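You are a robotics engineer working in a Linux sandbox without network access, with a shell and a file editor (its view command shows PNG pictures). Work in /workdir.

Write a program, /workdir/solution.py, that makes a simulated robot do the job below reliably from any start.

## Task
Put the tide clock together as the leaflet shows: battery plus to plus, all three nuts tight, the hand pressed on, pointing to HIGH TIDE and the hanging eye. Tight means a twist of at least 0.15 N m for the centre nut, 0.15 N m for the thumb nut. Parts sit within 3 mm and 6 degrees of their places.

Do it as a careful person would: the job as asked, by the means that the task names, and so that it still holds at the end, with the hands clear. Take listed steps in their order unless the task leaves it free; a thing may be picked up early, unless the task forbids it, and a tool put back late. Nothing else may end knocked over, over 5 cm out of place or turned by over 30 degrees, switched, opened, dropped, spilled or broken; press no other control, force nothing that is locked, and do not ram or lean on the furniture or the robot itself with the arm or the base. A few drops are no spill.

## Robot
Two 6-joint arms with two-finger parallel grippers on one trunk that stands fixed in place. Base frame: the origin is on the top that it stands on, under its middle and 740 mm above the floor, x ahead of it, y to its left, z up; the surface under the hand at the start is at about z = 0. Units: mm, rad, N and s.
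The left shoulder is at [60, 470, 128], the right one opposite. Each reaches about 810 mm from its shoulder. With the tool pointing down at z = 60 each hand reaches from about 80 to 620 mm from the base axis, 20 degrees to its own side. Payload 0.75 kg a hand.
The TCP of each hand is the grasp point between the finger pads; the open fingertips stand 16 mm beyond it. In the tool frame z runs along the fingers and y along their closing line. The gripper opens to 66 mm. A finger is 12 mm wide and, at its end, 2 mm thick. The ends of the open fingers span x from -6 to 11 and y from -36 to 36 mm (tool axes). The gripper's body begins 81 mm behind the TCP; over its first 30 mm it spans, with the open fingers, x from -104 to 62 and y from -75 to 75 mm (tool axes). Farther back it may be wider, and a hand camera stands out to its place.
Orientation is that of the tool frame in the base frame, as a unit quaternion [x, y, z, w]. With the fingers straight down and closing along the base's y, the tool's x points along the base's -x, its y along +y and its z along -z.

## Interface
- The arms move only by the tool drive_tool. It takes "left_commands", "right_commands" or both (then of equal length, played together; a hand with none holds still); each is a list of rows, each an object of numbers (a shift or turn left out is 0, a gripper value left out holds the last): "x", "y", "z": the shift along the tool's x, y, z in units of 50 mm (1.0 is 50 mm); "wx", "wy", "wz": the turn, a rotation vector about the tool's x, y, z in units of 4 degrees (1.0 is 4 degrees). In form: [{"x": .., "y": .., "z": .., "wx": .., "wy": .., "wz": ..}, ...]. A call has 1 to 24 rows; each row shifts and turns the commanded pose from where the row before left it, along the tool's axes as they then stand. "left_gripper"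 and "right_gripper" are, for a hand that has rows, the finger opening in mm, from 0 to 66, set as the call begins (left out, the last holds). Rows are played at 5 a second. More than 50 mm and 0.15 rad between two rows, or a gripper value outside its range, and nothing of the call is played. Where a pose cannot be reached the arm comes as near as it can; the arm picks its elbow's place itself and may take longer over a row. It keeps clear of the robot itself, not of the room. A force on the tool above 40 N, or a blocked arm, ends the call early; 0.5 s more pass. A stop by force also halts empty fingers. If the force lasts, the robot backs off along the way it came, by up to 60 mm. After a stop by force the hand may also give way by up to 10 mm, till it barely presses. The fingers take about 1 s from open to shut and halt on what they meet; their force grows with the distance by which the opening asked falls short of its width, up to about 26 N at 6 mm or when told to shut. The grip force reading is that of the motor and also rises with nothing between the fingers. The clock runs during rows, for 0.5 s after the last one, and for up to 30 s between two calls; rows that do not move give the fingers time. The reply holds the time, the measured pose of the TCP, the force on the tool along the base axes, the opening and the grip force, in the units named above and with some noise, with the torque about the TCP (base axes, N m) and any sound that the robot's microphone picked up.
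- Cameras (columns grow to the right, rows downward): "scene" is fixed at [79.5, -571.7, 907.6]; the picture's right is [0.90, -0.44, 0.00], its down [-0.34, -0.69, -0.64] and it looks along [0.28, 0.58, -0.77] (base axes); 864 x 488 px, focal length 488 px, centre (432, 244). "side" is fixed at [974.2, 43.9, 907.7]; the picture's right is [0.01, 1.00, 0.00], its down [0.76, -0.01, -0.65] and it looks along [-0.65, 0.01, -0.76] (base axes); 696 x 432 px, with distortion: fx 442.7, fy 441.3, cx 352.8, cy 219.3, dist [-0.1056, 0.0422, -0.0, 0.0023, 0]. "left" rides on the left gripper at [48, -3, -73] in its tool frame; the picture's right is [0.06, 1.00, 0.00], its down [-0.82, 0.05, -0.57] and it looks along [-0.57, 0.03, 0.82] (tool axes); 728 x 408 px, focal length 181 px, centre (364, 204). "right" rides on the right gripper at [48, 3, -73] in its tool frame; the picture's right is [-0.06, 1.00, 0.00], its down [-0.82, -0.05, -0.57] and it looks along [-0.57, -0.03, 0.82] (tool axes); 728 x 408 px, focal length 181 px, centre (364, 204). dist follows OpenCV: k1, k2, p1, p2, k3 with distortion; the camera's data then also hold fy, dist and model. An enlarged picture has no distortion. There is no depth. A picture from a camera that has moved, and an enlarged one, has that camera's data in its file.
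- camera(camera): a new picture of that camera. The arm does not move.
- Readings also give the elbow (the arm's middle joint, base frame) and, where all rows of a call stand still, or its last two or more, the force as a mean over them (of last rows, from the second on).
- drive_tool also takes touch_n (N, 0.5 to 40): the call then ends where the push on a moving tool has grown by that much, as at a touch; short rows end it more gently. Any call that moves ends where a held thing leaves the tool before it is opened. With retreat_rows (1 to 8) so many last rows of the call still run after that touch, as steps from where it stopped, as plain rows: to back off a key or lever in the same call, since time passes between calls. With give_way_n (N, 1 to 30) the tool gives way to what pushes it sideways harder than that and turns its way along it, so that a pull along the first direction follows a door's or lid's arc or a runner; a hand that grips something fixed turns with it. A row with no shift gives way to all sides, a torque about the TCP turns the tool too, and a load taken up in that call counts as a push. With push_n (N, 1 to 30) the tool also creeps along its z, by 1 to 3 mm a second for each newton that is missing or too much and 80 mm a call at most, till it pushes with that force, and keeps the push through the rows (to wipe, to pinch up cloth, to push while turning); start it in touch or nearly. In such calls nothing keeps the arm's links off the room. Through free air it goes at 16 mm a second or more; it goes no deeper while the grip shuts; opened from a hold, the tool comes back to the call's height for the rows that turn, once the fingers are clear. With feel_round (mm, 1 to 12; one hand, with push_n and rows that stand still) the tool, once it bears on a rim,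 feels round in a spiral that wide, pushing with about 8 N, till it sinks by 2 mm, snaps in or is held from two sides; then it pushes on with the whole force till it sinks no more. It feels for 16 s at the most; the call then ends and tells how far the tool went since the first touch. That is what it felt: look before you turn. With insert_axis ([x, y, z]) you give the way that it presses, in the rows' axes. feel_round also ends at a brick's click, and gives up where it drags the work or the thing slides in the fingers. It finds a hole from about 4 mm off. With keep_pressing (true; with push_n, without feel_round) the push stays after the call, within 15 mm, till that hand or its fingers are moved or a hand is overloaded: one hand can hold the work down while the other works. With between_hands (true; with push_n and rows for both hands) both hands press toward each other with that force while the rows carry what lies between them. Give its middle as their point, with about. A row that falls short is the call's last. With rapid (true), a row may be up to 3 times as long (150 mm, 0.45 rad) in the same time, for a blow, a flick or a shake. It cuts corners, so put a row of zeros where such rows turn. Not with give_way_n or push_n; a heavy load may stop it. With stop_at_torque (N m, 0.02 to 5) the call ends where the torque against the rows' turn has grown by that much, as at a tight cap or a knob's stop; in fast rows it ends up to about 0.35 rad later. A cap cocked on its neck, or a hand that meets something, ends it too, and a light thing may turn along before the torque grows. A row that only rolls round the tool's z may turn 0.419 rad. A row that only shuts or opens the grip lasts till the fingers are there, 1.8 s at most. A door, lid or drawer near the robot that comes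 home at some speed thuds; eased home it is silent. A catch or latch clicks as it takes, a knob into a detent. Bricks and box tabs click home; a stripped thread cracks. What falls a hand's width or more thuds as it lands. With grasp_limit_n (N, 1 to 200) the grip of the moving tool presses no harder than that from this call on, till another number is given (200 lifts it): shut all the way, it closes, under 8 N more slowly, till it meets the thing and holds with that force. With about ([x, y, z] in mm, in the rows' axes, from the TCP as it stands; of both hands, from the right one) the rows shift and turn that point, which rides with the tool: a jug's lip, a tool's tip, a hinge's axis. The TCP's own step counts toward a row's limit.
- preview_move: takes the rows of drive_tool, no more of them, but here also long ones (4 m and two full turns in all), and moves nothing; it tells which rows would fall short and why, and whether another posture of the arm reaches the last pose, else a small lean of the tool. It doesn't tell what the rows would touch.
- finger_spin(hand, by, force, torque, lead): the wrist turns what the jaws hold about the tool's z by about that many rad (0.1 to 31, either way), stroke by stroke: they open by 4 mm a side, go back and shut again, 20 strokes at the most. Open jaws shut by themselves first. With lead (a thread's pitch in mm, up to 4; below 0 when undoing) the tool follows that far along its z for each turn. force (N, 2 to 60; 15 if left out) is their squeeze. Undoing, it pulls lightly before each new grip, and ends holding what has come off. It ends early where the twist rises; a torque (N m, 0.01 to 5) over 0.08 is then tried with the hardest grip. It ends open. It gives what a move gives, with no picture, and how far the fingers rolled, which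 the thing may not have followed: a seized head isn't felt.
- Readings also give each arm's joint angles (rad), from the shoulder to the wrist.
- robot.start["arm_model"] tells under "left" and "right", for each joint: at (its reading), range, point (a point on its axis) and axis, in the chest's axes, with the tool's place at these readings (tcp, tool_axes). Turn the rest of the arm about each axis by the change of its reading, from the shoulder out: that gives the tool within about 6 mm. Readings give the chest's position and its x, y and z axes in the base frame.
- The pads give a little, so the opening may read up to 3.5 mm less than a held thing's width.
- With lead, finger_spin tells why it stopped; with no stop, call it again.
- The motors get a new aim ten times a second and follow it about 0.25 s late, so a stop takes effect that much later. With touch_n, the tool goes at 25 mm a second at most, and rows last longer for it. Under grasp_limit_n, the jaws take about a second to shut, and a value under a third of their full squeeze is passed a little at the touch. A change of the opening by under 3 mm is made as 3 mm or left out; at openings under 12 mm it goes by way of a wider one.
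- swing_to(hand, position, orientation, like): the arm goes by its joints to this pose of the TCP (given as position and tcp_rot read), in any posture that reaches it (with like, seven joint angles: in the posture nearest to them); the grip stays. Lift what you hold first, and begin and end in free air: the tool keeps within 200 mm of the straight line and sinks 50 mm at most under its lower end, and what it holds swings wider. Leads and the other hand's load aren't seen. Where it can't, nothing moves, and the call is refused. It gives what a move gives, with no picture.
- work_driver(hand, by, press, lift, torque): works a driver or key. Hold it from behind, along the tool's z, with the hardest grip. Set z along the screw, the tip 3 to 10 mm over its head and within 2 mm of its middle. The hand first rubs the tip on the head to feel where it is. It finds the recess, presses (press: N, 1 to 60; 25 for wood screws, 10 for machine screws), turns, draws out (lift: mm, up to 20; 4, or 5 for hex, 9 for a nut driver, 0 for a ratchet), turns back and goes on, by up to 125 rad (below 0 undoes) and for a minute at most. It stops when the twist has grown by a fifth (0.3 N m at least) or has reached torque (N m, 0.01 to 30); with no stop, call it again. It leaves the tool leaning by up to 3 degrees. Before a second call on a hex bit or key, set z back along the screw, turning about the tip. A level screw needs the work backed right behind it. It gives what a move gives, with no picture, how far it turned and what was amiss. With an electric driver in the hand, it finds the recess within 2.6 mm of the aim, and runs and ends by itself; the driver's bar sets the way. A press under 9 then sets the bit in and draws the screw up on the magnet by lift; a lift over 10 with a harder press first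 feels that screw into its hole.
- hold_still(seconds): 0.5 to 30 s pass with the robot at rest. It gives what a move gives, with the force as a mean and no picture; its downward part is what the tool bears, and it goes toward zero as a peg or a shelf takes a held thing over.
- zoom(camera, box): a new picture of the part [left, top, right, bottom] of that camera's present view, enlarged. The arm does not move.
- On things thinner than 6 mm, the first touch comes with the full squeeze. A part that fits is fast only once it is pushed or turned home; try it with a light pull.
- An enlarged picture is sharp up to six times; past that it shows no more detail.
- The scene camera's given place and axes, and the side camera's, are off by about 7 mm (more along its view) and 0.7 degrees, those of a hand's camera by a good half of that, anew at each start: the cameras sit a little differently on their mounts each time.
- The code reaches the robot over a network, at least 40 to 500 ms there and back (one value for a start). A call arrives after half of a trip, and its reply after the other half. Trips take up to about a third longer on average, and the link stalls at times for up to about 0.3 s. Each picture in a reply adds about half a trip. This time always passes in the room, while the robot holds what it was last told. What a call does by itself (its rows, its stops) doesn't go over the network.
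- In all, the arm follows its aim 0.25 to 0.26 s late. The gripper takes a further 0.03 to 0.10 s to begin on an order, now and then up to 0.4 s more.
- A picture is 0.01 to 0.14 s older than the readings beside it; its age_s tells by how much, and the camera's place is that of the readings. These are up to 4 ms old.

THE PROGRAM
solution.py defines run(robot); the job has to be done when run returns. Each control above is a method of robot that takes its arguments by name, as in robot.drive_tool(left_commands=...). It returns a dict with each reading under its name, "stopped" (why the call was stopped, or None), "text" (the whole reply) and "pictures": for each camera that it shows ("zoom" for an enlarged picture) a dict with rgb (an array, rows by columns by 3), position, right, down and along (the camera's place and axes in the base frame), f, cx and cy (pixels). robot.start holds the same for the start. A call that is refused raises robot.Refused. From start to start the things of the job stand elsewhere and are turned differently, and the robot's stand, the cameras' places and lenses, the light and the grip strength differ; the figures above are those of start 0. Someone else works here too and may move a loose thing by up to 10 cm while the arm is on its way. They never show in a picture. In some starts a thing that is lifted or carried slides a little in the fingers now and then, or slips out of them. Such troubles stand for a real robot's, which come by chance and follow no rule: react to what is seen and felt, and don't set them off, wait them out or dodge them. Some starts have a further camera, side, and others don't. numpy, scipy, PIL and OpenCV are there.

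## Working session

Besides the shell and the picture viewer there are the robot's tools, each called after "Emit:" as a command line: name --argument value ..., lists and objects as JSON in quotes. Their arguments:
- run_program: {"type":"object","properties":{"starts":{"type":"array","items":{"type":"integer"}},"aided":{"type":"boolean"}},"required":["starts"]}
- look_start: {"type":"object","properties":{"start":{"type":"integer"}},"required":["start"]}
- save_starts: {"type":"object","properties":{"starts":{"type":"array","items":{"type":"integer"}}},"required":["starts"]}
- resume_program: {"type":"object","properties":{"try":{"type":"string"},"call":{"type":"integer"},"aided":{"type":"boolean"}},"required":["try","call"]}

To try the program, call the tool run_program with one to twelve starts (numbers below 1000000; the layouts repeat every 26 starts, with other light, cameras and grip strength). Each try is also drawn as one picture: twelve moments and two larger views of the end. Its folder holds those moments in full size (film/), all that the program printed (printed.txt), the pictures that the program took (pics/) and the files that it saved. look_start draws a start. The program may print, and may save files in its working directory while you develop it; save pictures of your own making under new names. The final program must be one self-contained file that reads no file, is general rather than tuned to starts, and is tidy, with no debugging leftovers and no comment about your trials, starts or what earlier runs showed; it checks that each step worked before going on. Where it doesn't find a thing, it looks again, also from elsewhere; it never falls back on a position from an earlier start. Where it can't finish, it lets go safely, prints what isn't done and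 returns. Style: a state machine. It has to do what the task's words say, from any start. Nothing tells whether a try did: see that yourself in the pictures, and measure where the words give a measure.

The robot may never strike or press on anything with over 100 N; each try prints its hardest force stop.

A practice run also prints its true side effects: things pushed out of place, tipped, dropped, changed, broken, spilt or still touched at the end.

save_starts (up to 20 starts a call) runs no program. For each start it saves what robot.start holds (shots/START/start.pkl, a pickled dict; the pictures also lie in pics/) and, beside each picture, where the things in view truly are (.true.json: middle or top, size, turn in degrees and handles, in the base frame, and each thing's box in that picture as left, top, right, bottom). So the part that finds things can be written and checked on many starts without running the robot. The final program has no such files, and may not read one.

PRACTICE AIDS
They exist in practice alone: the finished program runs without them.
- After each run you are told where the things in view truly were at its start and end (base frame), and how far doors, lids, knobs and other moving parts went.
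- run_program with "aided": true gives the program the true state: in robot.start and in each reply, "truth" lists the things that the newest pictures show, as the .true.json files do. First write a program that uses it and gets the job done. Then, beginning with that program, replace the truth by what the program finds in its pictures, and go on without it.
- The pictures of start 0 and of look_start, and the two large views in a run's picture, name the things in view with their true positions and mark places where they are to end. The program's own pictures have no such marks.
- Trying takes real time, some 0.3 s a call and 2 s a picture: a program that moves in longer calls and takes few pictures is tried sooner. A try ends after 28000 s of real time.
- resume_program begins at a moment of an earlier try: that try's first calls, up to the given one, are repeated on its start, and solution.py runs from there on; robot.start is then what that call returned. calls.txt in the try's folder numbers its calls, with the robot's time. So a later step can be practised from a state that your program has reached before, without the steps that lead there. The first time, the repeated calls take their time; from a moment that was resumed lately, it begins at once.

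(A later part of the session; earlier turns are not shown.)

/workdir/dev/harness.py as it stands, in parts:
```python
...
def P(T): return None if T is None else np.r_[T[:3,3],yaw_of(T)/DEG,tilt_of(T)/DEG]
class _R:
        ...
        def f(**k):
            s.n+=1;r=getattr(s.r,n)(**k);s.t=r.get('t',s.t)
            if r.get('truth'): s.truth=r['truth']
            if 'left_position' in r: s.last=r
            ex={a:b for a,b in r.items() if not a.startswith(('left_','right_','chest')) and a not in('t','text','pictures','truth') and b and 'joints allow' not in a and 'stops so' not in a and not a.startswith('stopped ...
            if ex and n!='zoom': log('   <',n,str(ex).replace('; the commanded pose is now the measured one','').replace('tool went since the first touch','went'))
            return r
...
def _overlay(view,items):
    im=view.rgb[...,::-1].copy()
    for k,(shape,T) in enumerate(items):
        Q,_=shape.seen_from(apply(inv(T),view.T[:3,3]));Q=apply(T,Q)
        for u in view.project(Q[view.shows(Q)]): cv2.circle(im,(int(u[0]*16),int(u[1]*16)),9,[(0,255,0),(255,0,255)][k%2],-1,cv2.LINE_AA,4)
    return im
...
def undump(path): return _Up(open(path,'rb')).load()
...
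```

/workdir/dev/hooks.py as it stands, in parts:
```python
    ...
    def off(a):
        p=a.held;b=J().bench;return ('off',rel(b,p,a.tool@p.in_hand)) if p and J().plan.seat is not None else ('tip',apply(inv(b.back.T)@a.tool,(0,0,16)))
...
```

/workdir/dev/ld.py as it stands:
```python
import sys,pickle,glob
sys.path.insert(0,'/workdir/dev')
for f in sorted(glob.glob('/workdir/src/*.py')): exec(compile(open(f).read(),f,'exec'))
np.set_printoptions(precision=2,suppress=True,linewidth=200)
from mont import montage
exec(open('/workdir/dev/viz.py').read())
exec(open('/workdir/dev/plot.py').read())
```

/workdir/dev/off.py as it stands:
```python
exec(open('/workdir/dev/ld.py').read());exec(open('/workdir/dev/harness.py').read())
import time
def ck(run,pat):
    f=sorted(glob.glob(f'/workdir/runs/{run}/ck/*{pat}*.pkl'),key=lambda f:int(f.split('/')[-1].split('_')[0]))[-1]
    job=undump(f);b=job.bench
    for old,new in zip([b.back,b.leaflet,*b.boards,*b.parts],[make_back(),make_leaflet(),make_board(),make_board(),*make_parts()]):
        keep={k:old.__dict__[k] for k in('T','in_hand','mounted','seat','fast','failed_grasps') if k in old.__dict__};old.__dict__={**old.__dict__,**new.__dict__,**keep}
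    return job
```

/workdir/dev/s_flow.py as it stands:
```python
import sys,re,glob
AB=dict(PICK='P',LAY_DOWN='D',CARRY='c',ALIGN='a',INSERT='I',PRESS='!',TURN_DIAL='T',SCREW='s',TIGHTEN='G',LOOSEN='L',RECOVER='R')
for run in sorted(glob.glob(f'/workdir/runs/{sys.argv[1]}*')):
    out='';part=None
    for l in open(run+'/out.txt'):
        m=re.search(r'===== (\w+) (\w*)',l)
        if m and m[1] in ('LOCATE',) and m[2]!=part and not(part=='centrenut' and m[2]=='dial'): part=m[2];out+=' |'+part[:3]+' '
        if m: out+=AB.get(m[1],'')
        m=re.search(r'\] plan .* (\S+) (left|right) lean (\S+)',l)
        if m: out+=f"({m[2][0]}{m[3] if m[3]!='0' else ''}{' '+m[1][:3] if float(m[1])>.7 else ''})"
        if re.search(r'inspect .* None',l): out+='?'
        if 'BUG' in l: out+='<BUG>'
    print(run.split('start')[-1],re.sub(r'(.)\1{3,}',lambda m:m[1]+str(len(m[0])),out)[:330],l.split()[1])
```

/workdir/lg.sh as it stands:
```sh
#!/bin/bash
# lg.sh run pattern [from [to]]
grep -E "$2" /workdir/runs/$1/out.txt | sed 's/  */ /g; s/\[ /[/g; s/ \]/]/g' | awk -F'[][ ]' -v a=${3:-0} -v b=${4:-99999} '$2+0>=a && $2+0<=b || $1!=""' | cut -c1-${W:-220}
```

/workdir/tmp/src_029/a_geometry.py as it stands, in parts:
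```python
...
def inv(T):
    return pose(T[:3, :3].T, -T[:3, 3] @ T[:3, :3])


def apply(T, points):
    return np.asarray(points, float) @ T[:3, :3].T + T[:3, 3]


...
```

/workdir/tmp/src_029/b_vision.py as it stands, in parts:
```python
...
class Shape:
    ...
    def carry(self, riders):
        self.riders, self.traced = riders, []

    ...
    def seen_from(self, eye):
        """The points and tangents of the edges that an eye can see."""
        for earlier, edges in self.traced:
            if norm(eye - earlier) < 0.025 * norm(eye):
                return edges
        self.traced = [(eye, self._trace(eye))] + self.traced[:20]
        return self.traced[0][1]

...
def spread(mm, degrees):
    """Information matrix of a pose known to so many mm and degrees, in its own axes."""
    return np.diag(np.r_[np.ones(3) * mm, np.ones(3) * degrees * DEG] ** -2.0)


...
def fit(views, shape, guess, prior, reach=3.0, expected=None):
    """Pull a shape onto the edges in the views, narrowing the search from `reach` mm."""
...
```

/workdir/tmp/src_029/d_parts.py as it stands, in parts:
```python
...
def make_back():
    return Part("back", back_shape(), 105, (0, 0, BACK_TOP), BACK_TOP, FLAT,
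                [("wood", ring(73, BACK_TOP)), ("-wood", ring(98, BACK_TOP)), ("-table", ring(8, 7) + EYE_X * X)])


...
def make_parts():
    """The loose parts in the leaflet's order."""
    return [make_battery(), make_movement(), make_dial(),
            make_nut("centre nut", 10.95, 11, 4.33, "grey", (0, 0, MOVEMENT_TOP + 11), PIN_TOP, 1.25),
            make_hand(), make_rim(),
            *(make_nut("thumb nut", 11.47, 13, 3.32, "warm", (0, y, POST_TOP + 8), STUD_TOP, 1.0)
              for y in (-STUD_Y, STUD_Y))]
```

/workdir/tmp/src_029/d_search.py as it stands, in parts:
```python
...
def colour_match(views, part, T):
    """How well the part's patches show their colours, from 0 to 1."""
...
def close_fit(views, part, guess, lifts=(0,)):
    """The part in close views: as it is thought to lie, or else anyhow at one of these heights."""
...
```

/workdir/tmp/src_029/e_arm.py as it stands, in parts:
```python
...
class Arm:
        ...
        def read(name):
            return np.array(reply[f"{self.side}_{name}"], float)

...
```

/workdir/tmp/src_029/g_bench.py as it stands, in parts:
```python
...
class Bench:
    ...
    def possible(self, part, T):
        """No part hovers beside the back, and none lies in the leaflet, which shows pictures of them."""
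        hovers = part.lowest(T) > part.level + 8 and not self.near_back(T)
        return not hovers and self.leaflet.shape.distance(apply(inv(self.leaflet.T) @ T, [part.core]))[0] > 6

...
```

Emit:
run_program --starts '[104,105,106,107,108,109,110,111,112,113,114,116]' --aided true

```text
start 104: the program ran to its end; ended at 2255 s after 872 calls; force stops 0; side effects: none; picture: runs/029_start104/film.png
truly, at the start (base frame, mm): tide clock back middle [344.0, 102.0, 35.0], turned -88.0 degrees; clock movement middle [254.0, 509.0, 30.0], turned -166.0 degrees; tide dial middle [385.0, 340.0, 26.0], turned -90.0 degrees; porthole rim middle [360.0, -149.0, 27.0], turned -180.0 degrees; battery middle [348.0, 264.0, 15.0], turned 18.0 degrees; centre nut middle [357.0, -56.0, 14.0], turned 81.0 degrees; clock hand middle [527.0, 487.0, 6.0], turned -89.0 degrees; thumb nut middle [182.0, -159.0, 7.0], turned -150.0 degrees; thumb nut middle [198.0, -306.0, 15.0], turned 95.0 degrees; movement board middle [335.0, 360.0, 10.0], turned -90.0 degrees; porthole board middle [323.0, -188.0, 4.0], turned -93.0 degrees; tide clock leaflet middle [593.0, 115.0, 133.0], turned -86.0 degrees
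truly, at the end (base frame, mm): tide clock back middle [344.0, 101.0, 35.0], turned -88.0 degrees; clock movement middle [345.0, 101.0, 43.0], turned -89.0 degrees; tide dial middle [337.0, 100.0, 43.0], turned -88.0 degrees; porthole rim middle [337.0, 101.0, 37.0], turned -89.0 degrees; battery middle [307.0, 100.0, 29.0], turned -89.0 degrees; centre nut middle [336.0, 101.0, 54.0], turned -109.0 degrees; clock hand middle [348.0, 101.0, 67.0], turned -88.0 degrees; thumb nut middle [334.0, 170.0, 63.0], turned 152.0 degrees; thumb nut middle [338.0, 32.0, 62.0], turned 121.0 degrees; movement board middle [335.0, 360.0, 10.0], turned -90.0 degrees; porthole board middle [323.0, -188.0, 4.0], turned -93.0 degrees
CARRY: injected drop battery rise
ALIGN: injected drop thumb nut align
The tide clock is put together.
calls 872 t 2255 END None

start 105: the program ran to its end; ended at 709 s after 269 calls; force stops 0; side effects: clock nut is still touched; picture: runs/029_start105/film.png
truly, at the start (base frame, mm): tide clock back middle [265.0, 37.0, 35.0], turned -91.0 degrees; clock movement middle [318.0, 473.0, 31.0], turned -133.0 degrees; tide dial middle [343.0, 306.0, 26.0], turned -92.0 degrees; porthole rim middle [325.0, -165.0, 27.0], turned 146.0 degrees; battery middle [114.0, 243.0, 7.0], turned -57.0 degrees; centre nut middle [41.0, -72.0, 6.0], turned -162.0 degrees; clock hand middle [344.0, 195.0, 14.0], turned 97.0 degrees; thumb nut middle [90.0, -157.0, 7.0], turned -13.0 degrees; thumb nut middle [159.0, -167.0, 15.0], turned -91.0 degrees; tide clock leaflet middle [550.0, 50.0, 133.0], turned -90.0 degrees; porthole board middle [285.0, -210.0, 4.0], turned -90.0 degrees; movement board middle [294.0, 328.0, 10.0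], turned -92.0 degrees
truly, at the end (base frame, mm): tide clock back middle [265.0, 37.0, 35.0], turned -91.0 degrees; clock movement middle [266.0, 37.0, 43.0], turned -91.0 degrees; tide dial middle [258.0, 36.0, 44.0], turned -91.0 degrees; porthole rim middle [325.0, -165.0, 27.0], turned 146.0 degrees; battery middle [228.0, 38.0, 29.0], turned -91.0 degrees; centre nut middle [-9.0, -138.0, 176.0], turned -144.0 degrees; clock hand middle [344.0, 195.0, 14.0], turned 97.0 degrees; thumb nut middle [90.0, -157.0, 7.0], turned -13.0 degrees; thumb nut middle [159.0, -167.0, 15.0], turned -91.0 degrees; movement board middle [294.0, 328.0, 10.0], turned -92.0 degrees; porthole board middle [285.0, -210.0, 4.0], turned -90.0 degrees
CARRY: injected drop battery rise
PICK: the fingers missed the centre nut
LAY_DOWN: the right arm has no free way to [130.  69.  80.]
LAY_DOWN: the right arm has no free way to [131.  68.  80.]
LAY_DOWN: the right arm has no free way to [131.  68.  80.]
LAY_DOWN: the right arm has no free way to [131.  68.  80.]
LAY_DOWN: the right arm has no free way to [131.  68.  80.]
calls 269 t 709 LAY_DOWN centre nut

start 106: the program ran to its end; ended at 3012 s after 1016 calls; force stops 0; side effects: none; picture: runs/029_start106/film.png
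truly, at the start (base frame, mm): tide clock back middle [305.0, 100.0, 35.0], turned -90.0 degrees; clock movement middle [279.0, 454.0, 33.0], turned 38.0 degrees; tide dial middle [394.0, 346.0, 26.0], turned -91.0 degrees; porthole rim middle [300.0, -214.0, 27.0], turned -12.0 degrees; battery middle [321.0, 263.0, 15.0], turned 41.0 degrees; centre nut middle [300.0, -39.0, 14.0], turned -64.0 degrees; clock hand middle [459.0, 414.0, 14.0], turned -63.0 degrees; thumb nut middle [532.0, -161.0, 7.0], turned -109.0 degrees; thumb nut middle [476.0, -155.0, 9.0], turned -35.0 degrees; movement board middle [345.0, 367.0, 10.0], turned -91.0 degrees; porthole board middle [335.0, -160.0, 4.0], turned -90.0 degrees
truly, at the end (base frame, mm): tide clock back middle [304.0, 101.0, 35.0], turned -91.0 degrees; clock movement middle [306.0, 101.0, 43.0], turned -91.0 degrees; tide dial middle [297.0, 101.0, 43.0], turned -92.0 degrees; porthole rim middle [297.0, 102.0, 37.0], turned -91.0 degrees; battery middle [267.0, 102.0, 29.0], turned -91.0 degrees; centre nut middle [297.0, 101.0, 54.0], turned 81.0 degrees; clock hand middle [309.0, 101.0, 67.0], turned -91.0 degrees; thumb nut middle [532.0, -161.0, 7.0], turned -109.0 degrees; thumb nut middle [476.0, -155.0, 9.0], turned -35.0 degrees; movement board middle [345.0, 367.0, 10.0], turned -91.0 degrees; porthole board middle [335.0, -160.0, 4.0], turned -90.0 degrees; tide clock leaflet middle [600.0, 100.0, 133.0], turned -90.0 degrees
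CARRY: injected drop battery mid
CARRY: injected drop movement mid
LOCATE: the movement isn't to be seen
LOCATE: the movement isn't to be seen
LOCATE: the movement isn't to be seen
CARRY: injected drop hand rise
CARRY: injected drop rim rise
calls 1016 t 3012 LOCATE_BACK rim

start 107: the program ran to its end; ended at 2338 s after 956 calls; force stops 0; side effects: none; picture: runs/029_start107/film.png
truly, at the start (base frame, mm): tide clock back middle [337.0, 134.0, 35.0], turned -96.0 degrees; clock movement middle [348.0, 537.0, 31.0], turned -27.0 degrees; tide dial middle [386.0, 370.0, 26.0], turned -90.0 degrees; porthole rim middle [352.0, -218.0, 27.0], turned 2.0 degrees; battery middle [196.0, 308.0, 13.0], turned -168.0 degrees; centre nut middle [318.0, 8.0, 6.0], turned -72.0 degrees; clock hand middle [253.0, 504.0, 14.0], turned 97.0 degrees; thumb nut middle [181.0, -161.0, 10.0], turned 48.0 degrees; thumb nut middle [557.0, -147.0, 7.0], turned -78.0 degrees; movement board middle [336.0, 390.0, 10.0], turned -90.0 degrees; porthole board middle [321.0, -173.0, 4.0], turned -88.0 degrees
truly, at the end (base frame, mm): tide clock back middle [331.0, 133.0, 35.0], turned -96.0 degrees; clock movement middle [333.0, 133.0, 43.0], turned -96.0 degrees; tide dial middle [324.0, 134.0, 43.0], turned -94.0 degrees; porthole rim middle [323.0, 134.0, 37.0], turned 85.0 degrees; battery middle [295.0, 136.0, 30.0], turned -96.0 degrees; centre nut middle [324.0, 134.0, 54.0], turned 72.0 degrees; clock hand middle [336.0, 132.0, 67.0], turned -95.0 degrees; thumb nut middle [330.0, 202.0, 63.0], turned 81.0 degrees; thumb nut middle [317.0, 65.0, 62.0], turned -148.0 degrees; movement board middle [336.0, 390.0, 10.0], turned -90.0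 degrees; porthole board middle [321.0, -173.0, 4.0], turned -88.0 degrees
truly, parts that move: toy piano key C5 sharp slides from 0 (shut) to 8 (open) mm: -0 at the start, -0 to -0 on the way, -0 at the end; toy piano key C5 slides from 0 (shut) to 8 (open) mm: -0 at the start, -0 to -0 on the way, -0 at the end; toy piano key D5 sharp slides from 0 (shut) to 8 (open) mm: -0 at the start, -0 to -0 on the way, -0 at the end; toy piano key D5 slides from 0 (shut) to 8 (open) mm: -0 at the start, -0 to -0 on the way, -0 at the end
PICK: the left arm was stopped: stopped in row 7 (left hand): the held thing left the tool; the 
CARRY: injected drop battery mid
CARRY: injected drop centre nut rise
CARRY: injected drop hand rise
The tide clock is put together.
calls 956 t 2338 END None

start 108: the program ran to its end; ended at 1921 s after 637 calls; force stops 0; side effects: none; picture: runs/029_start108/film.png
truly, at the start (base frame, mm): tide clock back middle [305.0, 100.0, 35.0], turned -90.0 degrees; clock movement middle [250.0, 478.0, 33.0], turned -122.0 degrees; tide dial middle [385.0, 340.0, 26.0], turned -90.0 degrees; porthole rim middle [338.0, -205.0, 27.0], turned 25.0 degrees; battery middle [321.0, 257.0, 15.0], turned 150.0 degrees; centre nut middle [327.0, -26.0, 10.0], turned -18.0 degrees; clock hand middle [397.0, 482.0, 14.0], turned -80.0 degrees; thumb nut middle [465.0, 38.0, 7.0], turned 34.0 degrees; thumb nut middle [55.0, -108.0, 7.0], turned -140.0 degrees; movement board middle [335.0, 360.0, 10.0], turned -90.0 degrees; porthole board middle [298.0, -165.0, 4.0], turned -93.0 degrees; toy piano key C5 middle [832.0, -399.0, 119.0], slid to -0.0 (shut 0.0, open 8.0)
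truly, at the end (base frame, mm): tide clock back middle [302.0, 102.0, 35.0], turned -91.0 degrees; clock movement middle [304.0, 102.0, 43.0], turned -91.0 degrees; tide dial middle [295.0, 102.0, 44.0], turned -91.0 degrees; porthole rim middle [338.0, -205.0, 27.0], turned 25.0 degrees; battery middle [266.0, 103.0, 29.0], turned -91.0 degrees; centre nut middle [295.0, 102.0, 56.0], turned -101.0 degrees; clock hand middle [397.0, 482.0, 14.0], turned -80.0 degrees; thumb nut middle [465.0, 38.0, 7.0], turned 34.0 degrees; thumb nut middle [55.0, -108.0, 7.0], turned -140.0 degrees; porthole board middle [298.0, -165.0, 4.0], turned -93.0 degrees; movement board middle [335.0, 360.0, 10.0], turned -90.0 degrees; tide clock leaflet middle [595.0, 75.0, 133.0], turned -90.0 degrees
truly, parts that move: toy piano key C5 slides from 0 (shut) to 8 (open) mm: -0 at the start, -0 to -0 on the way, -0 at the end
CARRY: injected drop battery mid
CARRY: injected drop movement rise
PICK: the left arm was stopped: stopped in row 6 (left hand): the held thing left the tool; the 
CARRY: injected drop centre nut mid
LOCATE_BACK: the back isn't to be seen
LOCATE_BACK: the back isn't to be seen
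LOCATE_BACK: the back isn't to be seen
LOCATE_BACK: the back isn't to be seen
LOCATE_BACK: the back isn't to be seen
calls 637 t 1920 LOCATE_BACK centre nut

start 109: the program ran to its end; ended at 1933 s after 726 calls; force stops 0; side effects: clock rim is still touched; picture: runs/029_start109/film.png
truly, at the start (base frame, mm): tide clock back middle [305.0, 100.0, 35.0], turned -90.0 degrees; clock movement middle [296.0, 450.0, 33.0], turned -140.0 degrees; tide dial middle [385.0, 340.0, 26.0], turned -90.0 degrees; porthole rim middle [382.0, -120.0, 27.0], turned 40.0 degrees; battery middle [304.0, 236.0, 15.0], turned 95.0 degrees; centre nut middle [183.0, -53.0, 10.0], turned 88.0 degrees; clock hand middle [500.0, 416.0, 6.0], turned 177.0 degrees; thumb nut middle [448.0, 26.0, 7.0], turned -176.0 degrees; thumb nut middle [224.0, -277.0, 15.0], turned -178.0 degrees; porthole board middle [330.0, -151.0, 4.0], turned -84.0 degrees; tide clock leaflet middle [600.0, 118.0, 133.0], turned -89.0 degrees; movement board middle [335.0, 360.0, 10.0], turned -90.0 degrees
truly, at the end (base frame, mm): tide clock back middle [304.0, 99.0, 35.0], turned -91.0 degrees; clock movement middle [295.0, 74.0, 56.0], turned -57.0 degrees; tide dial middle [287.0, 70.0, 56.0], turned -58.0 degrees; porthole rim middle [308.0, -516.0, 230.0], turned -26.0 degrees; battery middle [267.0, 100.0, 29.0], turned -92.0 degrees; centre nut middle [291.0, 63.0, 64.0], turned -57.0 degrees; clock hand middle [305.0, 61.0, 73.0], turned -58.0 degrees; thumb nut middle [448.0, 26.0, 7.0], turned -176.0 degrees; thumb nut middle [224.0, -277.0, 15.0], turned -178.0 degrees; porthole board middle [330.0, -151.0, 4.0], turned -84.0 degrees; movement board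 middle [335.0, 360.0, 10.0], turned -90.0 degrees
truly, parts that move: toy piano key C5 slides from 0 (shut) to 8 (open) mm: -0 at the start, -0 to -0 on the way, -0 at the end; toy piano key C5 sharp slides from 0 (shut) to 8 (open) mm: -0 at the start, -0 to -0 on the way, -0 at the end; toy piano key D5 slides from 0 (shut) to 8 (open) mm: -0 at the start, -0 to -0 on the way, -0 at the end
CARRY: injected drop battery mid
CARRY: injected drop centre nut mid
CARRY: the left arm was stopped: stopped in row 7 (left hand): the held thing left the tool; the 
CARRY: injected drop hand mid
CARRY: the right arm was stopped: stopped in row 7 (right hand): the held thing left the tool; th
CARRY: injected drop rim mid
LOCATE_BACK: the right arm was stopped: stopped in row 5 (right hand): the arm was blocked; the command
LOCATE_BACK: the back isn't to be seen
LOCATE_BACK: the back isn't to be seen
LOCATE_BACK: the back isn't to be seen
calls 726 t 1933 LOCATE_BACK rim

start 110: the program ran to its end; ended at 1669 s after 746 calls; force stops 0; side effects: none; picture: runs/029_start110/film.png
truly, at the start (base frame, mm): tide clock back middle [305.0, 100.0, 35.0], turned -90.0 degrees; clock movement middle [202.0, 471.0, 30.0], turned 124.0 degrees; tide dial middle [395.0, 350.0, 26.0], turned -92.0 degrees; porthole rim middle [371.0, -189.0, 27.0], turned 99.0 degrees; battery middle [111.0, 294.0, 7.0], turned -96.0 degrees; centre nut middle [143.0, -36.0, 6.0], turned -39.0 degrees; clock hand middle [381.0, 501.0, 14.0], turned -56.0 degrees; thumb nut middle [149.0, -105.0, 7.0], turned -52.0 degrees; thumb nut middle [458.0, -31.0, 15.0], turned 32.0 degrees; movement board middle [346.0, 372.0, 10.0], turned -92.0 degrees; porthole board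 middle [351.0, -148.0, 4.0], turned -91.0 degrees
truly, at the end (base frame, mm): tide clock back middle [301.0, 104.0, 35.0], turned -91.0 degrees; clock movement middle [302.0, 104.0, 43.0], turned -92.0 degrees; tide dial middle [293.0, 104.0, 43.0], turned -93.0 degrees; porthole rim middle [293.0, 104.0, 37.0], turned 89.0 degrees; battery middle [264.0, 105.0, 29.0], turned -91.0 degrees; centre nut middle [293.0, 104.0, 54.0], turned 119.0 degrees; clock hand middle [305.0, 104.0, 67.0], turned -91.0 degrees; thumb nut middle [291.0, 35.0, 62.0], turned 74.0 degrees; thumb nut middle [295.0, 173.0, 63.0], turned -105.0 degrees; movement board middle [346.0, 372.0, 10.0], turned -92.0 degrees; porthole board middle [351.0, -148.0, 4.0], turned -91.0 degrees
CARRY: injected drop battery rise
CARRY: the left arm was stopped: stopped in row 5 (left hand): the held thing left the tool; the 
CARRY: the left arm was stopped: stopped in row 11 (left hand): the held thing left the tool; the
CARRY: injected drop centre nut rise
CARRY: injected drop thumb nut rise
The tide clock is put together.
calls 746 t 1669 END None

start 111: the program ran to its end; ended at 3094 s after 1041 calls; force stops 0; side effects: none; picture: runs/029_start111/film.png
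truly, at the start (base frame, mm): tide clock back middle [320.0, 95.0, 35.0], turned -92.0 degrees; clock movement middle [288.0, 516.0, 29.0], turned -95.0 degrees; tide dial middle [385.0, 340.0, 26.0], turned -90.0 degrees; porthole rim middle [350.0, -131.0, 27.0], turned -164.0 degrees; battery middle [224.0, 370.0, 15.0], turned -54.0 degrees; centre nut middle [286.0, -29.0, 14.0], turned -46.0 degrees; clock hand middle [272.0, 394.0, 14.0], turned -179.0 degrees; thumb nut middle [188.0, -301.0, 11.0], turned -66.0 degrees; thumb nut middle [171.0, -146.0, 15.0], turned 114.0 degrees; movement board middle [335.0, 360.0, 10.0], turned -90.0 degrees; porthole board middle [301.0, -155.0, 4.0], turned -88.0 degrees; toy piano key C5 middle [832.0, -399.0, 119.0], slid to -0.0 (shut 0.0, open 8.0)
truly, at the end (base frame, mm): tide clock back middle [318.0, 85.0, 35.0], turned -91.0 degrees; clock movement middle [320.0, 85.0, 43.0], turned -91.0 degrees; tide dial middle [311.0, 85.0, 43.0], turned -90.0 degrees; porthole rim middle [311.0, 85.0, 37.0], turned -91.0 degrees; battery middle [281.0, 86.0, 29.0], turned -91.0 degrees; centre nut middle [311.0, 85.0, 54.0], turned 115.0 degrees; clock hand middle [323.0, 85.0, 67.0], turned -90.0 degrees; thumb nut middle [186.0, -307.0, 11.0], turned -3.0 degrees; thumb nut middle [159.0, -145.0, 11.0], turned 87.0 degrees; porthole board middle [301.0, -155.0, 4.0], turned -88.0 degrees; tide clock leaflet middle [594.0, 73.0, 133.0], turned -86.0 degrees; movement board middle [335.0, 360.0, 10.0], turned -90.0 degrees
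truly, parts that move: toy piano key C5 slides from 0 (shut) to 8 (open) mm: -0 at the start, -0 to -0 on the way, -0 at the end; toy piano key C5 sharp slides from 0 (shut) to 8 (open) mm: -0 at the start, -0 to -0 on the way, -0 at the end; toy piano key D5 sharp slides from 0 (shut) to 8 (open) mm: -0 at the start, -0 to -0 on the way, -0 at the end; toy piano key D5 slides from 0 (shut) to 8 (open) mm: -0 at the start, -0 to -0 on the way, -0 at the end; toy piano key E5 slides from 0 (shut) to 8 (open) mm: -0 at the start, -0 to -0 on the way, -0 at the end; toy piano key F5 slides from 0 (shut) to 8 (open) mm: -0 at the start, -0 to -0 on the way, -0 at the end
LOCATE_BACK: the right arm was stopped: stopped in row 7 (right hand): the held thing left the tool; th
LOCATE: the thumb nut isn't to be seen
LOCATE: the thumb nut isn't to be seen
LOCATE: the thumb nut isn't to be seen
LOCATE: the thumb nut isn't to be seen
LOCATE: the thumb nut isn't to be seen
LOCATE: the thumb nut isn't to be seen
calls 1041 t 3094 RECOVER thumb nut

start 112: the program ran to its end; ended at 2119 s after 945 calls; force stops 0; side effects: none; picture: runs/029_start112/film.png
truly, at the start (base frame, mm): tide clock back middle [311.0, 78.0, 35.0], turned -86.0 degrees; clock movement middle [331.0, 473.0, 33.0], turned 180.0 degrees; tide dial middle [385.0, 340.0, 26.0], turned -90.0 degrees; porthole rim middle [347.0, -204.0, 27.0], turned -81.0 degrees; battery middle [206.0, 328.0, 15.0], turned -59.0 degrees; centre nut middle [144.0, 4.0, 6.0], turned -38.0 degrees; clock hand middle [325.0, 571.0, 6.0], turned -86.0 degrees; thumb nut middle [218.0, -118.0, 15.0], turned 122.0 degrees; thumb nut middle [150.0, -147.0, 7.0], turned -162.0 degrees; movement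 board middle [335.0, 360.0, 10.0], turned -90.0 degrees; porthole board middle [331.0, -168.0, 4.0], turned -91.0 degrees; tide clock leaflet middle [600.0, 100.0, 133.0], turned -90.0 degrees; toy piano key C5 middle [832.0, -399.0, 119.0], slid to -0.0 (shut 0.0, open 8.0)
truly, at the end (base frame, mm): tide clock back middle [308.0, 80.0, 35.0], turned -88.0 degrees; clock movement middle [310.0, 80.0, 43.0], turned -89.0 degrees; tide dial middle [301.0, 80.0, 43.0], turned -89.0 degrees; porthole rim middle [301.0, 80.0, 37.0], turned 92.0 degrees; battery middle [272.0, 78.0, 30.0], turned -88.0 degrees; centre nut middle [301.0, 80.0, 54.0], turned 122.0 degrees; clock hand middle [313.0, 80.0, 67.0], turned -88.0 degrees; thumb nut middle [298.0, 148.0, 63.0], turned -110.0 degrees; thumb nut middle [303.0, 10.0, 62.0], turned -57.0 degrees; movement board middle [335.0, 360.0, 10.0], turned -90.0 degrees; porthole board middle [331.0, -168.0, 4.0], turned -91.0 degrees
truly, parts that move: toy piano key C5 slides from 0 (shut) to 8 (open) mm: -0 at the start, -0 to -0 on the way, -0 at the end
CARRY: injected drop battery rise
CARRY: injected drop movement rise
CARRY: injected drop hand rise
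ALIGN: injected drop thumb nut align
CARRY: injected drop thumb nut rise
The tide clock is put together.
calls 945 t 2119 END None

start 113: the program ran to its end; ended at 3003 s after 913 calls; force stops 0; side effects: none; picture: runs/029_start113/film.png
truly, at the start (base frame, mm): tide clock back middle [316.0, 37.0, 35.0], turned -91.0 degrees; clock movement middle [331.0, 512.0, 29.0], turned -138.0 degrees; tide dial middle [356.0, 331.0, 26.0], turned -85.0 degrees; porthole rim middle [379.0, -201.0, 27.0], turned -88.0 degrees; battery middle [216.0, 327.0, 15.0], turned 4.0 degrees; centre nut middle [305.0, -77.0, 14.0], turned -15.0 degrees; clock hand middle [290.0, 419.0, 14.0], turned 128.0 degrees; thumb nut middle [237.0, -213.0, 15.0], turned -30.0 degrees; thumb nut middle [56.0, -174.0, 7.0], turned 17.0 degrees; movement board middle [305.0, 346.0, 10.0], turned -85.0 degrees; porthole board middle [334.0, -202.0, 4.0], turned -88.0 degrees; toy piano key C5 middle [832.0, -449.0, 119.0], slid to -0.0 (shut 0.0, open 8.0)
truly, at the end (base frame, mm): tide clock back middle [313.0, 40.0, 35.0], turned -92.0 degrees; clock movement middle [315.0, 40.0, 43.0], turned -92.0 degrees; tide dial middle [306.0, 40.0, 44.0], turned -92.0 degrees; porthole rim middle [379.0, -201.0, 27.0], turned -88.0 degrees; battery middle [276.0, 42.0, 29.0], turned -92.0 degrees; centre nut middle [306.0, 40.0, 56.0], turned 165.0 degrees; clock hand middle [290.0, 419.0, 14.0], turned 128.0 degrees; thumb nut middle [237.0, -213.0, 15.0], turned -30.0 degrees; thumb nut middle [56.0, -174.0, 7.0], turned 17.0 degrees; porthole board middle [334.0, -202.0, 4.0], turned -88.0 degrees; tide clock leaflet middle [597.0, 33.0, 133.0], turned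 -91.0 degrees; movement board middle [305.0, 346.0, 10.0], turned -85.0 degrees
truly, parts that move: toy piano key C5 slides from 0 (shut) to 8 (open) mm: -0 at the start, -0 to -0 on the way, -0 at the end
LOCATE: the centre nut isn't to be seen
LOCATE: the centre nut isn't to be seen
LOCATE: the centre nut isn't to be seen
LOCATE: the centre nut isn't to be seen
LOCATE: the centre nut isn't to be seen
calls 913 t 3002 RECOVER centre nut

start 114: the program ran to its end; ended at 2615 s after 851 calls; force stops 0; side effects: none; picture: runs/029_start114/film.png
truly, at the start (base frame, mm): tide clock back middle [346.0, 96.0, 35.0], turned -94.0 degrees; clock movement middle [376.0, 575.0, 25.0], turned 12.0 degrees; tide dial middle [385.0, 340.0, 26.0], turned -90.0 degrees; porthole rim middle [383.0, -158.0, 27.0], turned -92.0 degrees; battery middle [140.0, -10.0, 7.0], turned -78.0 degrees; centre nut middle [288.0, -80.0, 14.0], turned -174.0 degrees; clock hand middle [211.0, 549.0, 6.0], turned -11.0 degrees; thumb nut middle [196.0, -236.0, 10.0], turned 118.0 degrees; thumb nut middle [197.0, -168.0, 9.0], turned 70.0 degrees; movement board middle [335.0, 360.0, 10.0], turned -90.0 degrees; porthole board middle [338.0, -157.0, 4.0], turned -92.0 degrees
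truly, at the end (base frame, mm): tide clock back middle [342.0, 97.0, 35.0], turned -94.0 degrees; clock movement middle [344.0, 97.0, 43.0], turned -94.0 degrees; tide dial middle [335.0, 97.0, 44.0], turned -94.0 degrees; porthole rim middle [383.0, -158.0, 27.0], turned -92.0 degrees; battery middle [306.0, 100.0, 29.0], turned -95.0 degrees; centre nut middle [335.0, 97.0, 56.0], turned 78.0 degrees; clock hand middle [211.0, 549.0, 6.0], turned -11.0 degrees; thumb nut middle [196.0, -236.0, 10.0], turned 118.0 degrees; thumb nut middle [197.0, -168.0, 9.0], turned 70.0 degrees; tide clock leaflet middle [600.0, 100.0, 133.0], turned -90.0 degrees; porthole board middle [338.0, -157.0, 4.0], turned -92.0 degrees; movement board middle [335.0, 360.0, 10.0], turned -90.0 degrees
CARRY: injected drop battery mid
LOCATE_BACK: the back isn't to be seen
LOCATE: the centre nut isn't to be seen
LOCATE: the centre nut isn't to be seen
LOCATE: the centre nut isn't to be seen
LOCATE: the centre nut isn't to be seen
LOCATE: the centre nut isn't to be seen
calls 851 t 2614 LOCATE_BACK centre nut

start 116: the program ran to its end; ended at 1570 s after 513 calls; force stops 0; side effects: none; picture: runs/029_start116/film.png
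truly, at the start (base frame, mm): tide clock back middle [341.0, 116.0, 35.0], turned -87.0 degrees; clock movement middle [273.0, 461.0, 33.0], turned 26.0 degrees; tide dial middle [385.0, 340.0, 26.0], turned -90.0 degrees; porthole rim middle [339.0, -175.0, 27.0], turned -88.0 degrees; battery middle [136.0, 286.0, 7.0], turned -64.0 degrees; centre nut middle [106.0, 36.0, 6.0], turned 38.0 degrees; clock hand middle [413.0, 488.0, 14.0], turned 34.0 degrees; thumb nut middle [548.0, -161.0, 7.0], turned 130.0 degrees; thumb nut middle [250.0, -272.0, 15.0], turned -180.0 degrees; movement board middle [335.0, 360.0, 10.0], turned -90.0 degrees; porthole board middle [294.0, -177.0, 4.0], turned -88.0 degrees
truly, at the end (base frame, mm): tide clock back middle [339.0, 116.0, 35.0], turned -87.0 degrees; clock movement middle [340.0, 116.0, 43.0], turned -87.0 degrees; tide dial middle [331.0, 116.0, 44.0], turned -89.0 degrees; porthole rim middle [339.0, -175.0, 27.0], turned -88.0 degrees; battery middle [303.0, 114.0, 29.0], turned -88.0 degrees; centre nut middle [331.0, 116.0, 56.0], turned 178.0 degrees; clock hand middle [413.0, 488.0, 14.0], turned 34.0 degrees; thumb nut middle [548.0, -161.0, 7.0], turned 130.0 degrees; thumb nut middle [250.0, -272.0, 15.0], turned -180.0 degrees; porthole board middle [294.0, -177.0, 4.0], turned -88.0 degrees; movement board middle [335.0, 360.0, 10.0], turned -90.0 degrees; tide clock leaflet middle [593.0, 95.0, 133.0], turned -90.0 degrees
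CARRY: injected drop movement mid
CARRY: injected drop centre nut rise
LOCATE_BACK: the back isn't to be seen
LOCATE_BACK: the back isn't to be seen
LOCATE_BACK: the back isn't to be seen
LOCATE_BACK: the back isn't to be seen
LOCATE_BACK: the back isn't to be seen
calls 513 t 1569 LOCATE_BACK centre nut
```

```bash
cd /workdir; python3 dev/s_flow.py 029; for s in 108 116 114 113 111; do echo == $s; W=170 ./lg.sh 029_start$s 'inspect .* None' | head -8; done
```

```text
104  |bat (l)PcR(l)PcaI |mov (l)PcaI |dia (l)PcaI |cen (r)PD(l)PcaIs7TsGsG |han (l)PcaIcaI |rim (r20 2.9)PcaI |thu (r)PD(l)PcaR??(r)PD(l)PcaIs6GsG(r)PD(l)PcaIs8G 2249]
105  |bat (l)PcR(l)PcaI |mov (l)PcaI |dia (l)PcaI |cen (r-10 1.3)PR?(r)PDRDRDRDRDRD 709]
106  |bat (l)PcR(l 1.1)PcaI |mov (l)PcR?9(l 25.)P(l 15.)P?15(l 13.)P?16R?7R?11R?(l 3.2)PD(l)PcaI |dia (l)PcaI |cen (l)PcaIs7TsGsG |han (l)PcR(l)PcaIcaI |rim (r-10 2.0)PcR(r-10 2.0)PcaI 3012]
107  |bat (l 1.2)PR(l 1.3)PcR(l)PcaI |mov (l)PcaI |dia (l)PcaI |cen (l)PcR(l)PcaIs9GsG |han (l)PcR(l)PcaI |rim (r 1.5)PD(l)PcaI |thu (r-20 2.2)PD(l)PcaIs6GsG(r 1.3)PD(l)PcaIs7GsG 2330]
108  |bat (l 0.9)PcR(l)PcaI! |mov (l)PcR(l)PR(l 1.0)PcaI |dia (l)PcaI |cen (l-32 3.3)PD(l)PcR(l)PcaIs6??R?4R?5R?4R?5R 1920]
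109  |bat (l)PcR(l20 4.5)PcaI |mov (l)PcaI |dia (l)PcaI |cen (r-10 1.9)P?(l)PcR(l)PcaIs8G |han (l 0.8)PcR(l)PcR(l 1.1)PcaIcaIcaI |rim (r 1.5)PcR(r 1.7)PcR(r10 2.5)PcR?4R?4RD(r10 2.0)Pc?4R 1933]
110  |bat (l)PcR(l)PcR(l)PcaI |mov (l-32 3.8)PcaI |dia (l)PcR?T |cen (l)PcR(l)PcaIs9G |han (l)PcaI |rim (r 1.6)PcaI |thu (l 1.6)PcaIs7G(r10 1.6)P?(r)PD(l)PcR(l)PcaIs6GsG 1660]
111  |bat (l)PcaI |mov (l)PcaI |dia (l)PcaI |cen (l)PcaIs6TsG |han (l)PcaI |rim (r 1.3)PcaIcaIR(r 0.9)PcaI |thu ?13R?12R?12R?13R?12R?13R 3094]
112  |bat (l)PcR(l)PcaI |mov (l)PcR(l)P?(l)PcaI |dia (l)PcaI |cen (l)PcaIs8GsG |han (l)PcR(l)PcaI |rim (r 0.7)PcaI |thu (r)PD(l)PcaR?s7GsG(r)PD(l)PcR(l 19.)PD(l 15.)PD??(l 15.)PD(l 5.2)PD(l)PcaIs6GsG 2110]
113  |bat (l)P(l)PcaI! |mov (l)PcaI |dia (l)PcaI |cen (r)PD(l)PcaIs6?T?14R?14R?14R?14R?14R 3002]
114  |bat (l)PcR(l)PcaI |mov (l)PcaI |dia (l)PcaI |cen (r)PD(l)PcaIs6??R?T?8R?13R?12R?14R?14R 2614]
116  |bat (l)PcaI |mov (l)P(l)PcR(l)PcaI |dia (l)PcaI |cen (l)PcR(l)PcaIs6??R?4R?4R?4R?4R 1569]
== 108
[401 1090] inspect back None marks [0.42] [[302, 102, 35, -91]]
[437 1202] inspect back None marks [0.37] [[302, 102, 35, -91]]
[441 1222] inspect back None marks [0.39] [[302, 102, 35, -91]]
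[447 1246] inspect back None marks [0.38] [[302, 102, 35, -91]]
[453 1270] inspect back None marks [0.37] [[302, 102, 35, -91]]
[485 1375] inspect back None marks [0.38] [[302, 102, 35, -91]]
[489 1394] inspect back None marks [0.37] [[302, 102, 35, -91]]
[495 1417] inspect back None marks [0.38] [[302, 102, 35, -91]]
== 116
[310 871] inspect back None marks [0.38] [[339, 116, 35, -87]]
[341 964] inspect back None marks [0.35] [[339, 116, 35, -87]]
[345 983] inspect back None marks [0.34] [[339, 116, 35, -87]]
[351 1008] inspect back None marks [0.34] [[339, 116, 35, -87]]
[357 1032] inspect back None marks [0.35] [[339, 116, 35, -87]]
[384 1119] inspect back None marks [0.34] [[339, 116, 35, -87]]
[388 1140] inspect back None marks [0.35] [[339, 116, 35, -87]]
[394 1163] inspect back None marks [0.35] [[339, 116, 35, -87]]
== 114
[317 774] inspect back None marks [0.48] [[342, 97, 35, -94]]
[353 877] inspect back None marks [0.43] [[342, 97, 35, -94]]
[357 896] inspect back None marks [0.41] [[342, 97, 35, -94]]
[422 1086] inspect centre nut None marks [0.45] [[335, 97, 56, 78]]
[426 1103] inspect centre nut None marks [0.46] [[335, 97, 56, 78]]
[457 1195] inspect centre nut None marks [0.29] [[335, 97, 56, 78]]
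[461 1211] inspect centre nut None marks [0.5] [[335, 97, 56, 78]]
[465 1226] inspect centre nut None marks [0.53] [[335, 97, 56, 78]]
== 113
[338 892] inspect back None marks [0.51] [[313, 40, 35, -92]]
[430 1166] inspect centre nut None marks [0.49] [[306, 40, 56, 165]]
[436 1187] inspect centre nut None marks [0.45] [[306, 40, 56, 165]]
[440 1205] inspect centre nut None marks [0.51] [[306, 40, 56, 165]]
[446 1226] inspect centre nut None marks [0.51] [[306, 40, 56, 165]]
[450 1243] inspect centre nut None marks [0.25] [[306, 40, 56, 165]]
[455 1261] inspect centre nut None marks [0.45] [[306, 40, 56, 165]]
[459 1283] inspect centre nut None marks [0.4] [[306, 40, 56, 165]]
== 111
[535 1294] inspect thumb nut None marks [0.46] [[186, -307, 11, -3], [159, -145, 11, 87]]
[541 1314] inspect thumb nut None marks [0.51] [[186, -307, 11, -3], [159, -145, 11, 87]]
[545 1330] inspect thumb nut None marks [0.26] [[186, -307, 11, -3], [159, -145, 11, 87]]
[551 1349] inspect thumb nut None marks [0.48] [[186, -307, 11, -3], [159, -145, 11, 87]]
[555 1364] inspect thumb nut None marks [0.48] [[186, -307, 11, -3], [159, -145, 11, 87]]
[559 1382] inspect thumb nut None marks [0.52] [[186, -307, 11, -3], [159, -145, 11, 87]]
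[585 1449] inspect thumb nut None marks [0.33] [[186, -307, 11, -3], [159, -145, 11, 87]]
[590 1479] inspect thumb nut None marks [0.5] [[186, -307, 11, -3], [159, -145, 11, 87]]
```

```bash
cd /workdir; cat > dev/t_why.py <<'E'
exec(open('/workdir/dev/off.py').read())
ims=[]
for a in sys.argv[2:]:
    s,n=a.split(':');run=f'/workdir/runs/{sys.argv[1]}_start{s}';num=lambda f:int(f.split('/')[-1].split('_')[0])
    V,name,g,T=undump(min(glob.glob(run+'/d/*_insp.pkl'),key=lambda f:abs(num(f)+1-int(n))))
    job=undump(max((f for f in glob.glob(run+'/ck/*.pkl') if num(f)<int(n)),key=num));b=job.bench
    new={p.name:p for p in make_parts()};p=make_back() if name=='back' else new[name]
    if name=='back': p.shape.carry([(new[q.name].shape,q.seat) for q in b.parts if q.mounted])
    t=time.time();m,U=close_fit(V,p,g);f=fit(V,p.shape,U,spread(.1,.1),.5)
    facing=sum(len(p.shape.seen_from(apply(inv(U),v.T[:3,3]))[0]) for v in V)
    print(a,name,'guess',P(g),'fit',P(U),'merit %.2f share %.2f n %d bal %.2f vis %.2f col %.2f'%(m,f.share,f.count,f.balance,f.count/max(f.share,.01)/facing,colour_match(V,p,U)),'each',[round(fit([v],p.shape,U,spread(.5,1),1).share,2) for v in V],'poss',b.possible(p,U),f'{time.time()-t:.1f}s')
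    ims.append(np.hstack([_overlay(v,[(p.shape,U)])[:,140:590] for v in V]))
cv2.imwrite('/workdir/tmp/m.png',np.vstack([cv2.resize(i,(900,408)) for i in ims]))
E
python3 dev/t_why.py 029 108:401 113:430 111:535; W=200 ./lg.sh 029_start113 '=====|inspect|cand|glance|TROUBLE' 320 440 | head -50
```

```text
108:401 back guess [299.46 102.11   0.57   0.38   0.  ] fit [296.7  104.14   0.77  -0.74   0.11] merit 0.42 share 0.82 n 582 bal 1.00 vis 0.36 col 1.00 each [np.float64(0.84), np.float64(0.83)] poss True 10.4s
113:430 centre nut guess [212.33 293.59   7.4   -0.86  48.95] fit [ 189.64  280.74   14.46 -176.78   94.17] merit 0.49 share 0.50 n 172 bal 1.00 vis 0.89 col 1.00 each [np.float64(0.25), np.float64(0.75)] poss True 9.4s
111:535 thumb nut guess [ 175.25 -142.07    4.61 -137.04   21.43] fit [ 160.07 -147.83   25.82    5.23   98.98] merit 0.46 share 0.46 n 175 bal 1.00 vis 1.00 col 1.00 each [np.float64(0.21), np.float64(0.7)] poss True 9.6s
[320 848] glance centre nut True 0.86 126 [-2.4 1.65 52.71] [[306, 40, 59, -16]] [[306, 40, 44, -93]] [[314, 40, 35, -92]]
[322 857] ===== SCREW centrenut cpu 171
[323 857] glance centre nut True 0.84 123 [-2.85 1.55 51.54] [[306, 40, 58, 30]] [[306, 40, 44, -93]] [[314, 40, 35, -92]]
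[325 866] ===== SCREW centrenut cpu 171
[326 866] glance centre nut True 0.83 119 [-3.18 2.22 50.69] [[306, 40, 57, 74]] [[306, 41, 44, -94]] [[314, 40, 35, -92]]
[328 875] ===== SCREW centrenut cpu 171
[329 875] glance centre nut True 0.82 117 [-2.99 2.54 49.78] [[306, 41, 56, 165]] [[306, 41, 44, -94]] [[313, 40, 35, -92]]
[333 882] ===== LOCATE_BACK centrenut cpu 172
[338 892] inspect back None marks [0.51] [[313, 40, 35, -92]]
[340 906] cand back [(0.08, [307.0, -28.0, 18.0]), (0.06, [351.0, -28.0, 19.0]), (0.06, [377.0, -32.0, 19.0])]
[342 910] cand back [(0.13, [283.0, -32.0, 18.0]), (0.1, [249.0, 2.0, 17.0]), (0.08, [364.0, -87.0, 17.0])]
[370 974] cand leaflet [(0.87, [490.0, 31.0, 3.0]), (0.43, [190.0, -246.0, -0.0]), (0.42, [189.0, -215.0, -0.0])]
[370 974] cand board [(0.95, [319.0, -206.0, 7.0]), (0.95, [297.0, 342.0, 8.0]), (0.39, [330.0, 345.0, 8.0])]
[370 974] cand rim [(0.94, [364.0, -205.0, 46.0])]
[370 974] cand dial [(0.07, [313.0, 67.0, 20.0]), (0.05, [280.0, 6.0, 21.0]), (0.05, [308.0, -1.0, 21.0])]
[370 974] cand hand [(0.98, [292.0, 424.0, 7.0])]
[370 974] cand centre nut [(0.31, [271.0, 718.0, 15.0]), (0.31, [223.0, 292.0, 16.0]), (0.3, [241.0, 262.0, 14.0])]
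[370 974] cand thumb nut [(0.96, [222.0, -216.0, 20.0]), (0.92, [42.0, -175.0, 16.0]), (0.36, [380.0, 675.0, 18.0])]
[370 974] cand thumb nut [(0.96, [222.0, -216.0, 20.0]), (0.92, [42.0, -175.0, 16.0]), (0.36, [380.0, 675.0, 18.0])]
[370 974] cand back [(0.42, [294.0, 37.0, 18.0])]
[374 1001] inspect back [293.67 37.53 -0.09 -2.84 0.] marks [0.42] [[313, 40, 35, -92]]
[374 1001] ===== CHOOSE centrenut cpu 222
[374 1001] ===== LOCATE dial cpu 222
[402 1077] cand leaflet [(0.87, [491.0, 33.0, 1.0]), (0.52, [193.0, -272.0, 2.0]), (0.41, [188.0, -183.0, -0.0])]
[402 1077] cand board [(0.95, [320.0, -206.0, 7.0]), (0.93, [297.0, 342.0, 8.0]), (0.39, [298.0, -206.0, 7.0])]
[402 1077] cand rim [(0.92, [364.0, -205.0, 46.0])]
[402 1077] cand dial [(0.09, [329.0, 19.0, 22.0]), (0.07, [312.0, 68.0, 20.0]), (0.06, [303.0, -2.0, 21.0])]
[402 1077] cand hand [(0.96, [293.0, 424.0, 7.0]), (0.3, [278.0, 414.0, 7.0])]
[402 1077] cand centre nut [(0.36, [221.0, 293.0, 15.0]), (0.3, [240.0, 296.0, 14.0]), (0.27, [226.0, 259.0, 15.0])]
[402 1077] cand thumb nut [(0.98, [223.0, -215.0, 20.0]), (0.95, [42.0, -174.0, 16.0]), (0.52, [381.0, 36.0, 19.0])]
[402 1077] cand thumb nut [(0.98, [223.0, -215.0, 20.0]), (0.95, [42.0, -174.0, 16.0]), (0.52, [381.0, 36.0, 19.0])]
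[402 1077] cand dial [(0.09, [329.0, 19.0, 22.0]), (0.07, [312.0, 68.0, 20.0]), (0.06, [332.0, 37.0, 22.0])]
[404 1104] cand dial [(0.81, [294.0, 38.0, 41.0]), (0.09, [322.0, 8.0, 20.0]), (0.08, [306.0, -2.0, 21.0])]
[408 1111] inspect dial [294.15 37.97 37.79 -5.01 0.] marks [0.79] [[306, 41, 44, -94]] off [0.46 0.46 -0.12 0. 0. -2.16] [[313, 40, 35, -92]]
[408 1111] ===== CHECK dial cpu 250
[408 1111] ===== TURN_DIAL dial cpu 250
[418 1133] ===== LOCATE_BACK dial cpu 250
[422 1139] inspect back [293.63 37.54 0.47 -2.78 0.] marks [0.56] [[313, 40, 35, -92]]
[422 1139] ===== CHOOSE dial cpu 261
[422 1139] ===== LOCATE dial cpu 261
[426 1156] inspect dial [294.42 36.97 38. -2.24 0.] marks [0.79] [[306, 40, 44, -92]] off [0.82 -0.53 -0.47 0. 0. 0.54] [[313, 40, 35, -92]]
[426 1156] ===== CHECK dial cpu 264
[426 1156] ===== CHOOSE dial cpu 264
[426 1156] ===== LOCATE centrenut cpu 264
[430 1166] inspect centre nut None marks [0.49] [[306, 40, 56, 165]]
[432 1180] cand centre nut [(0.26, [225.0, 224.0, 10.0]), (0.26, [223.0, 292.0, 15.0]), (0.25, [240.0, 261.0, 15.0])]
[436 1187] inspect centre nut None marks [0.45] [[306, 40, 56, 165]]
[440 1205] inspect centre nut None marks [0.51] [[306, 40, 56, 165]]
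```

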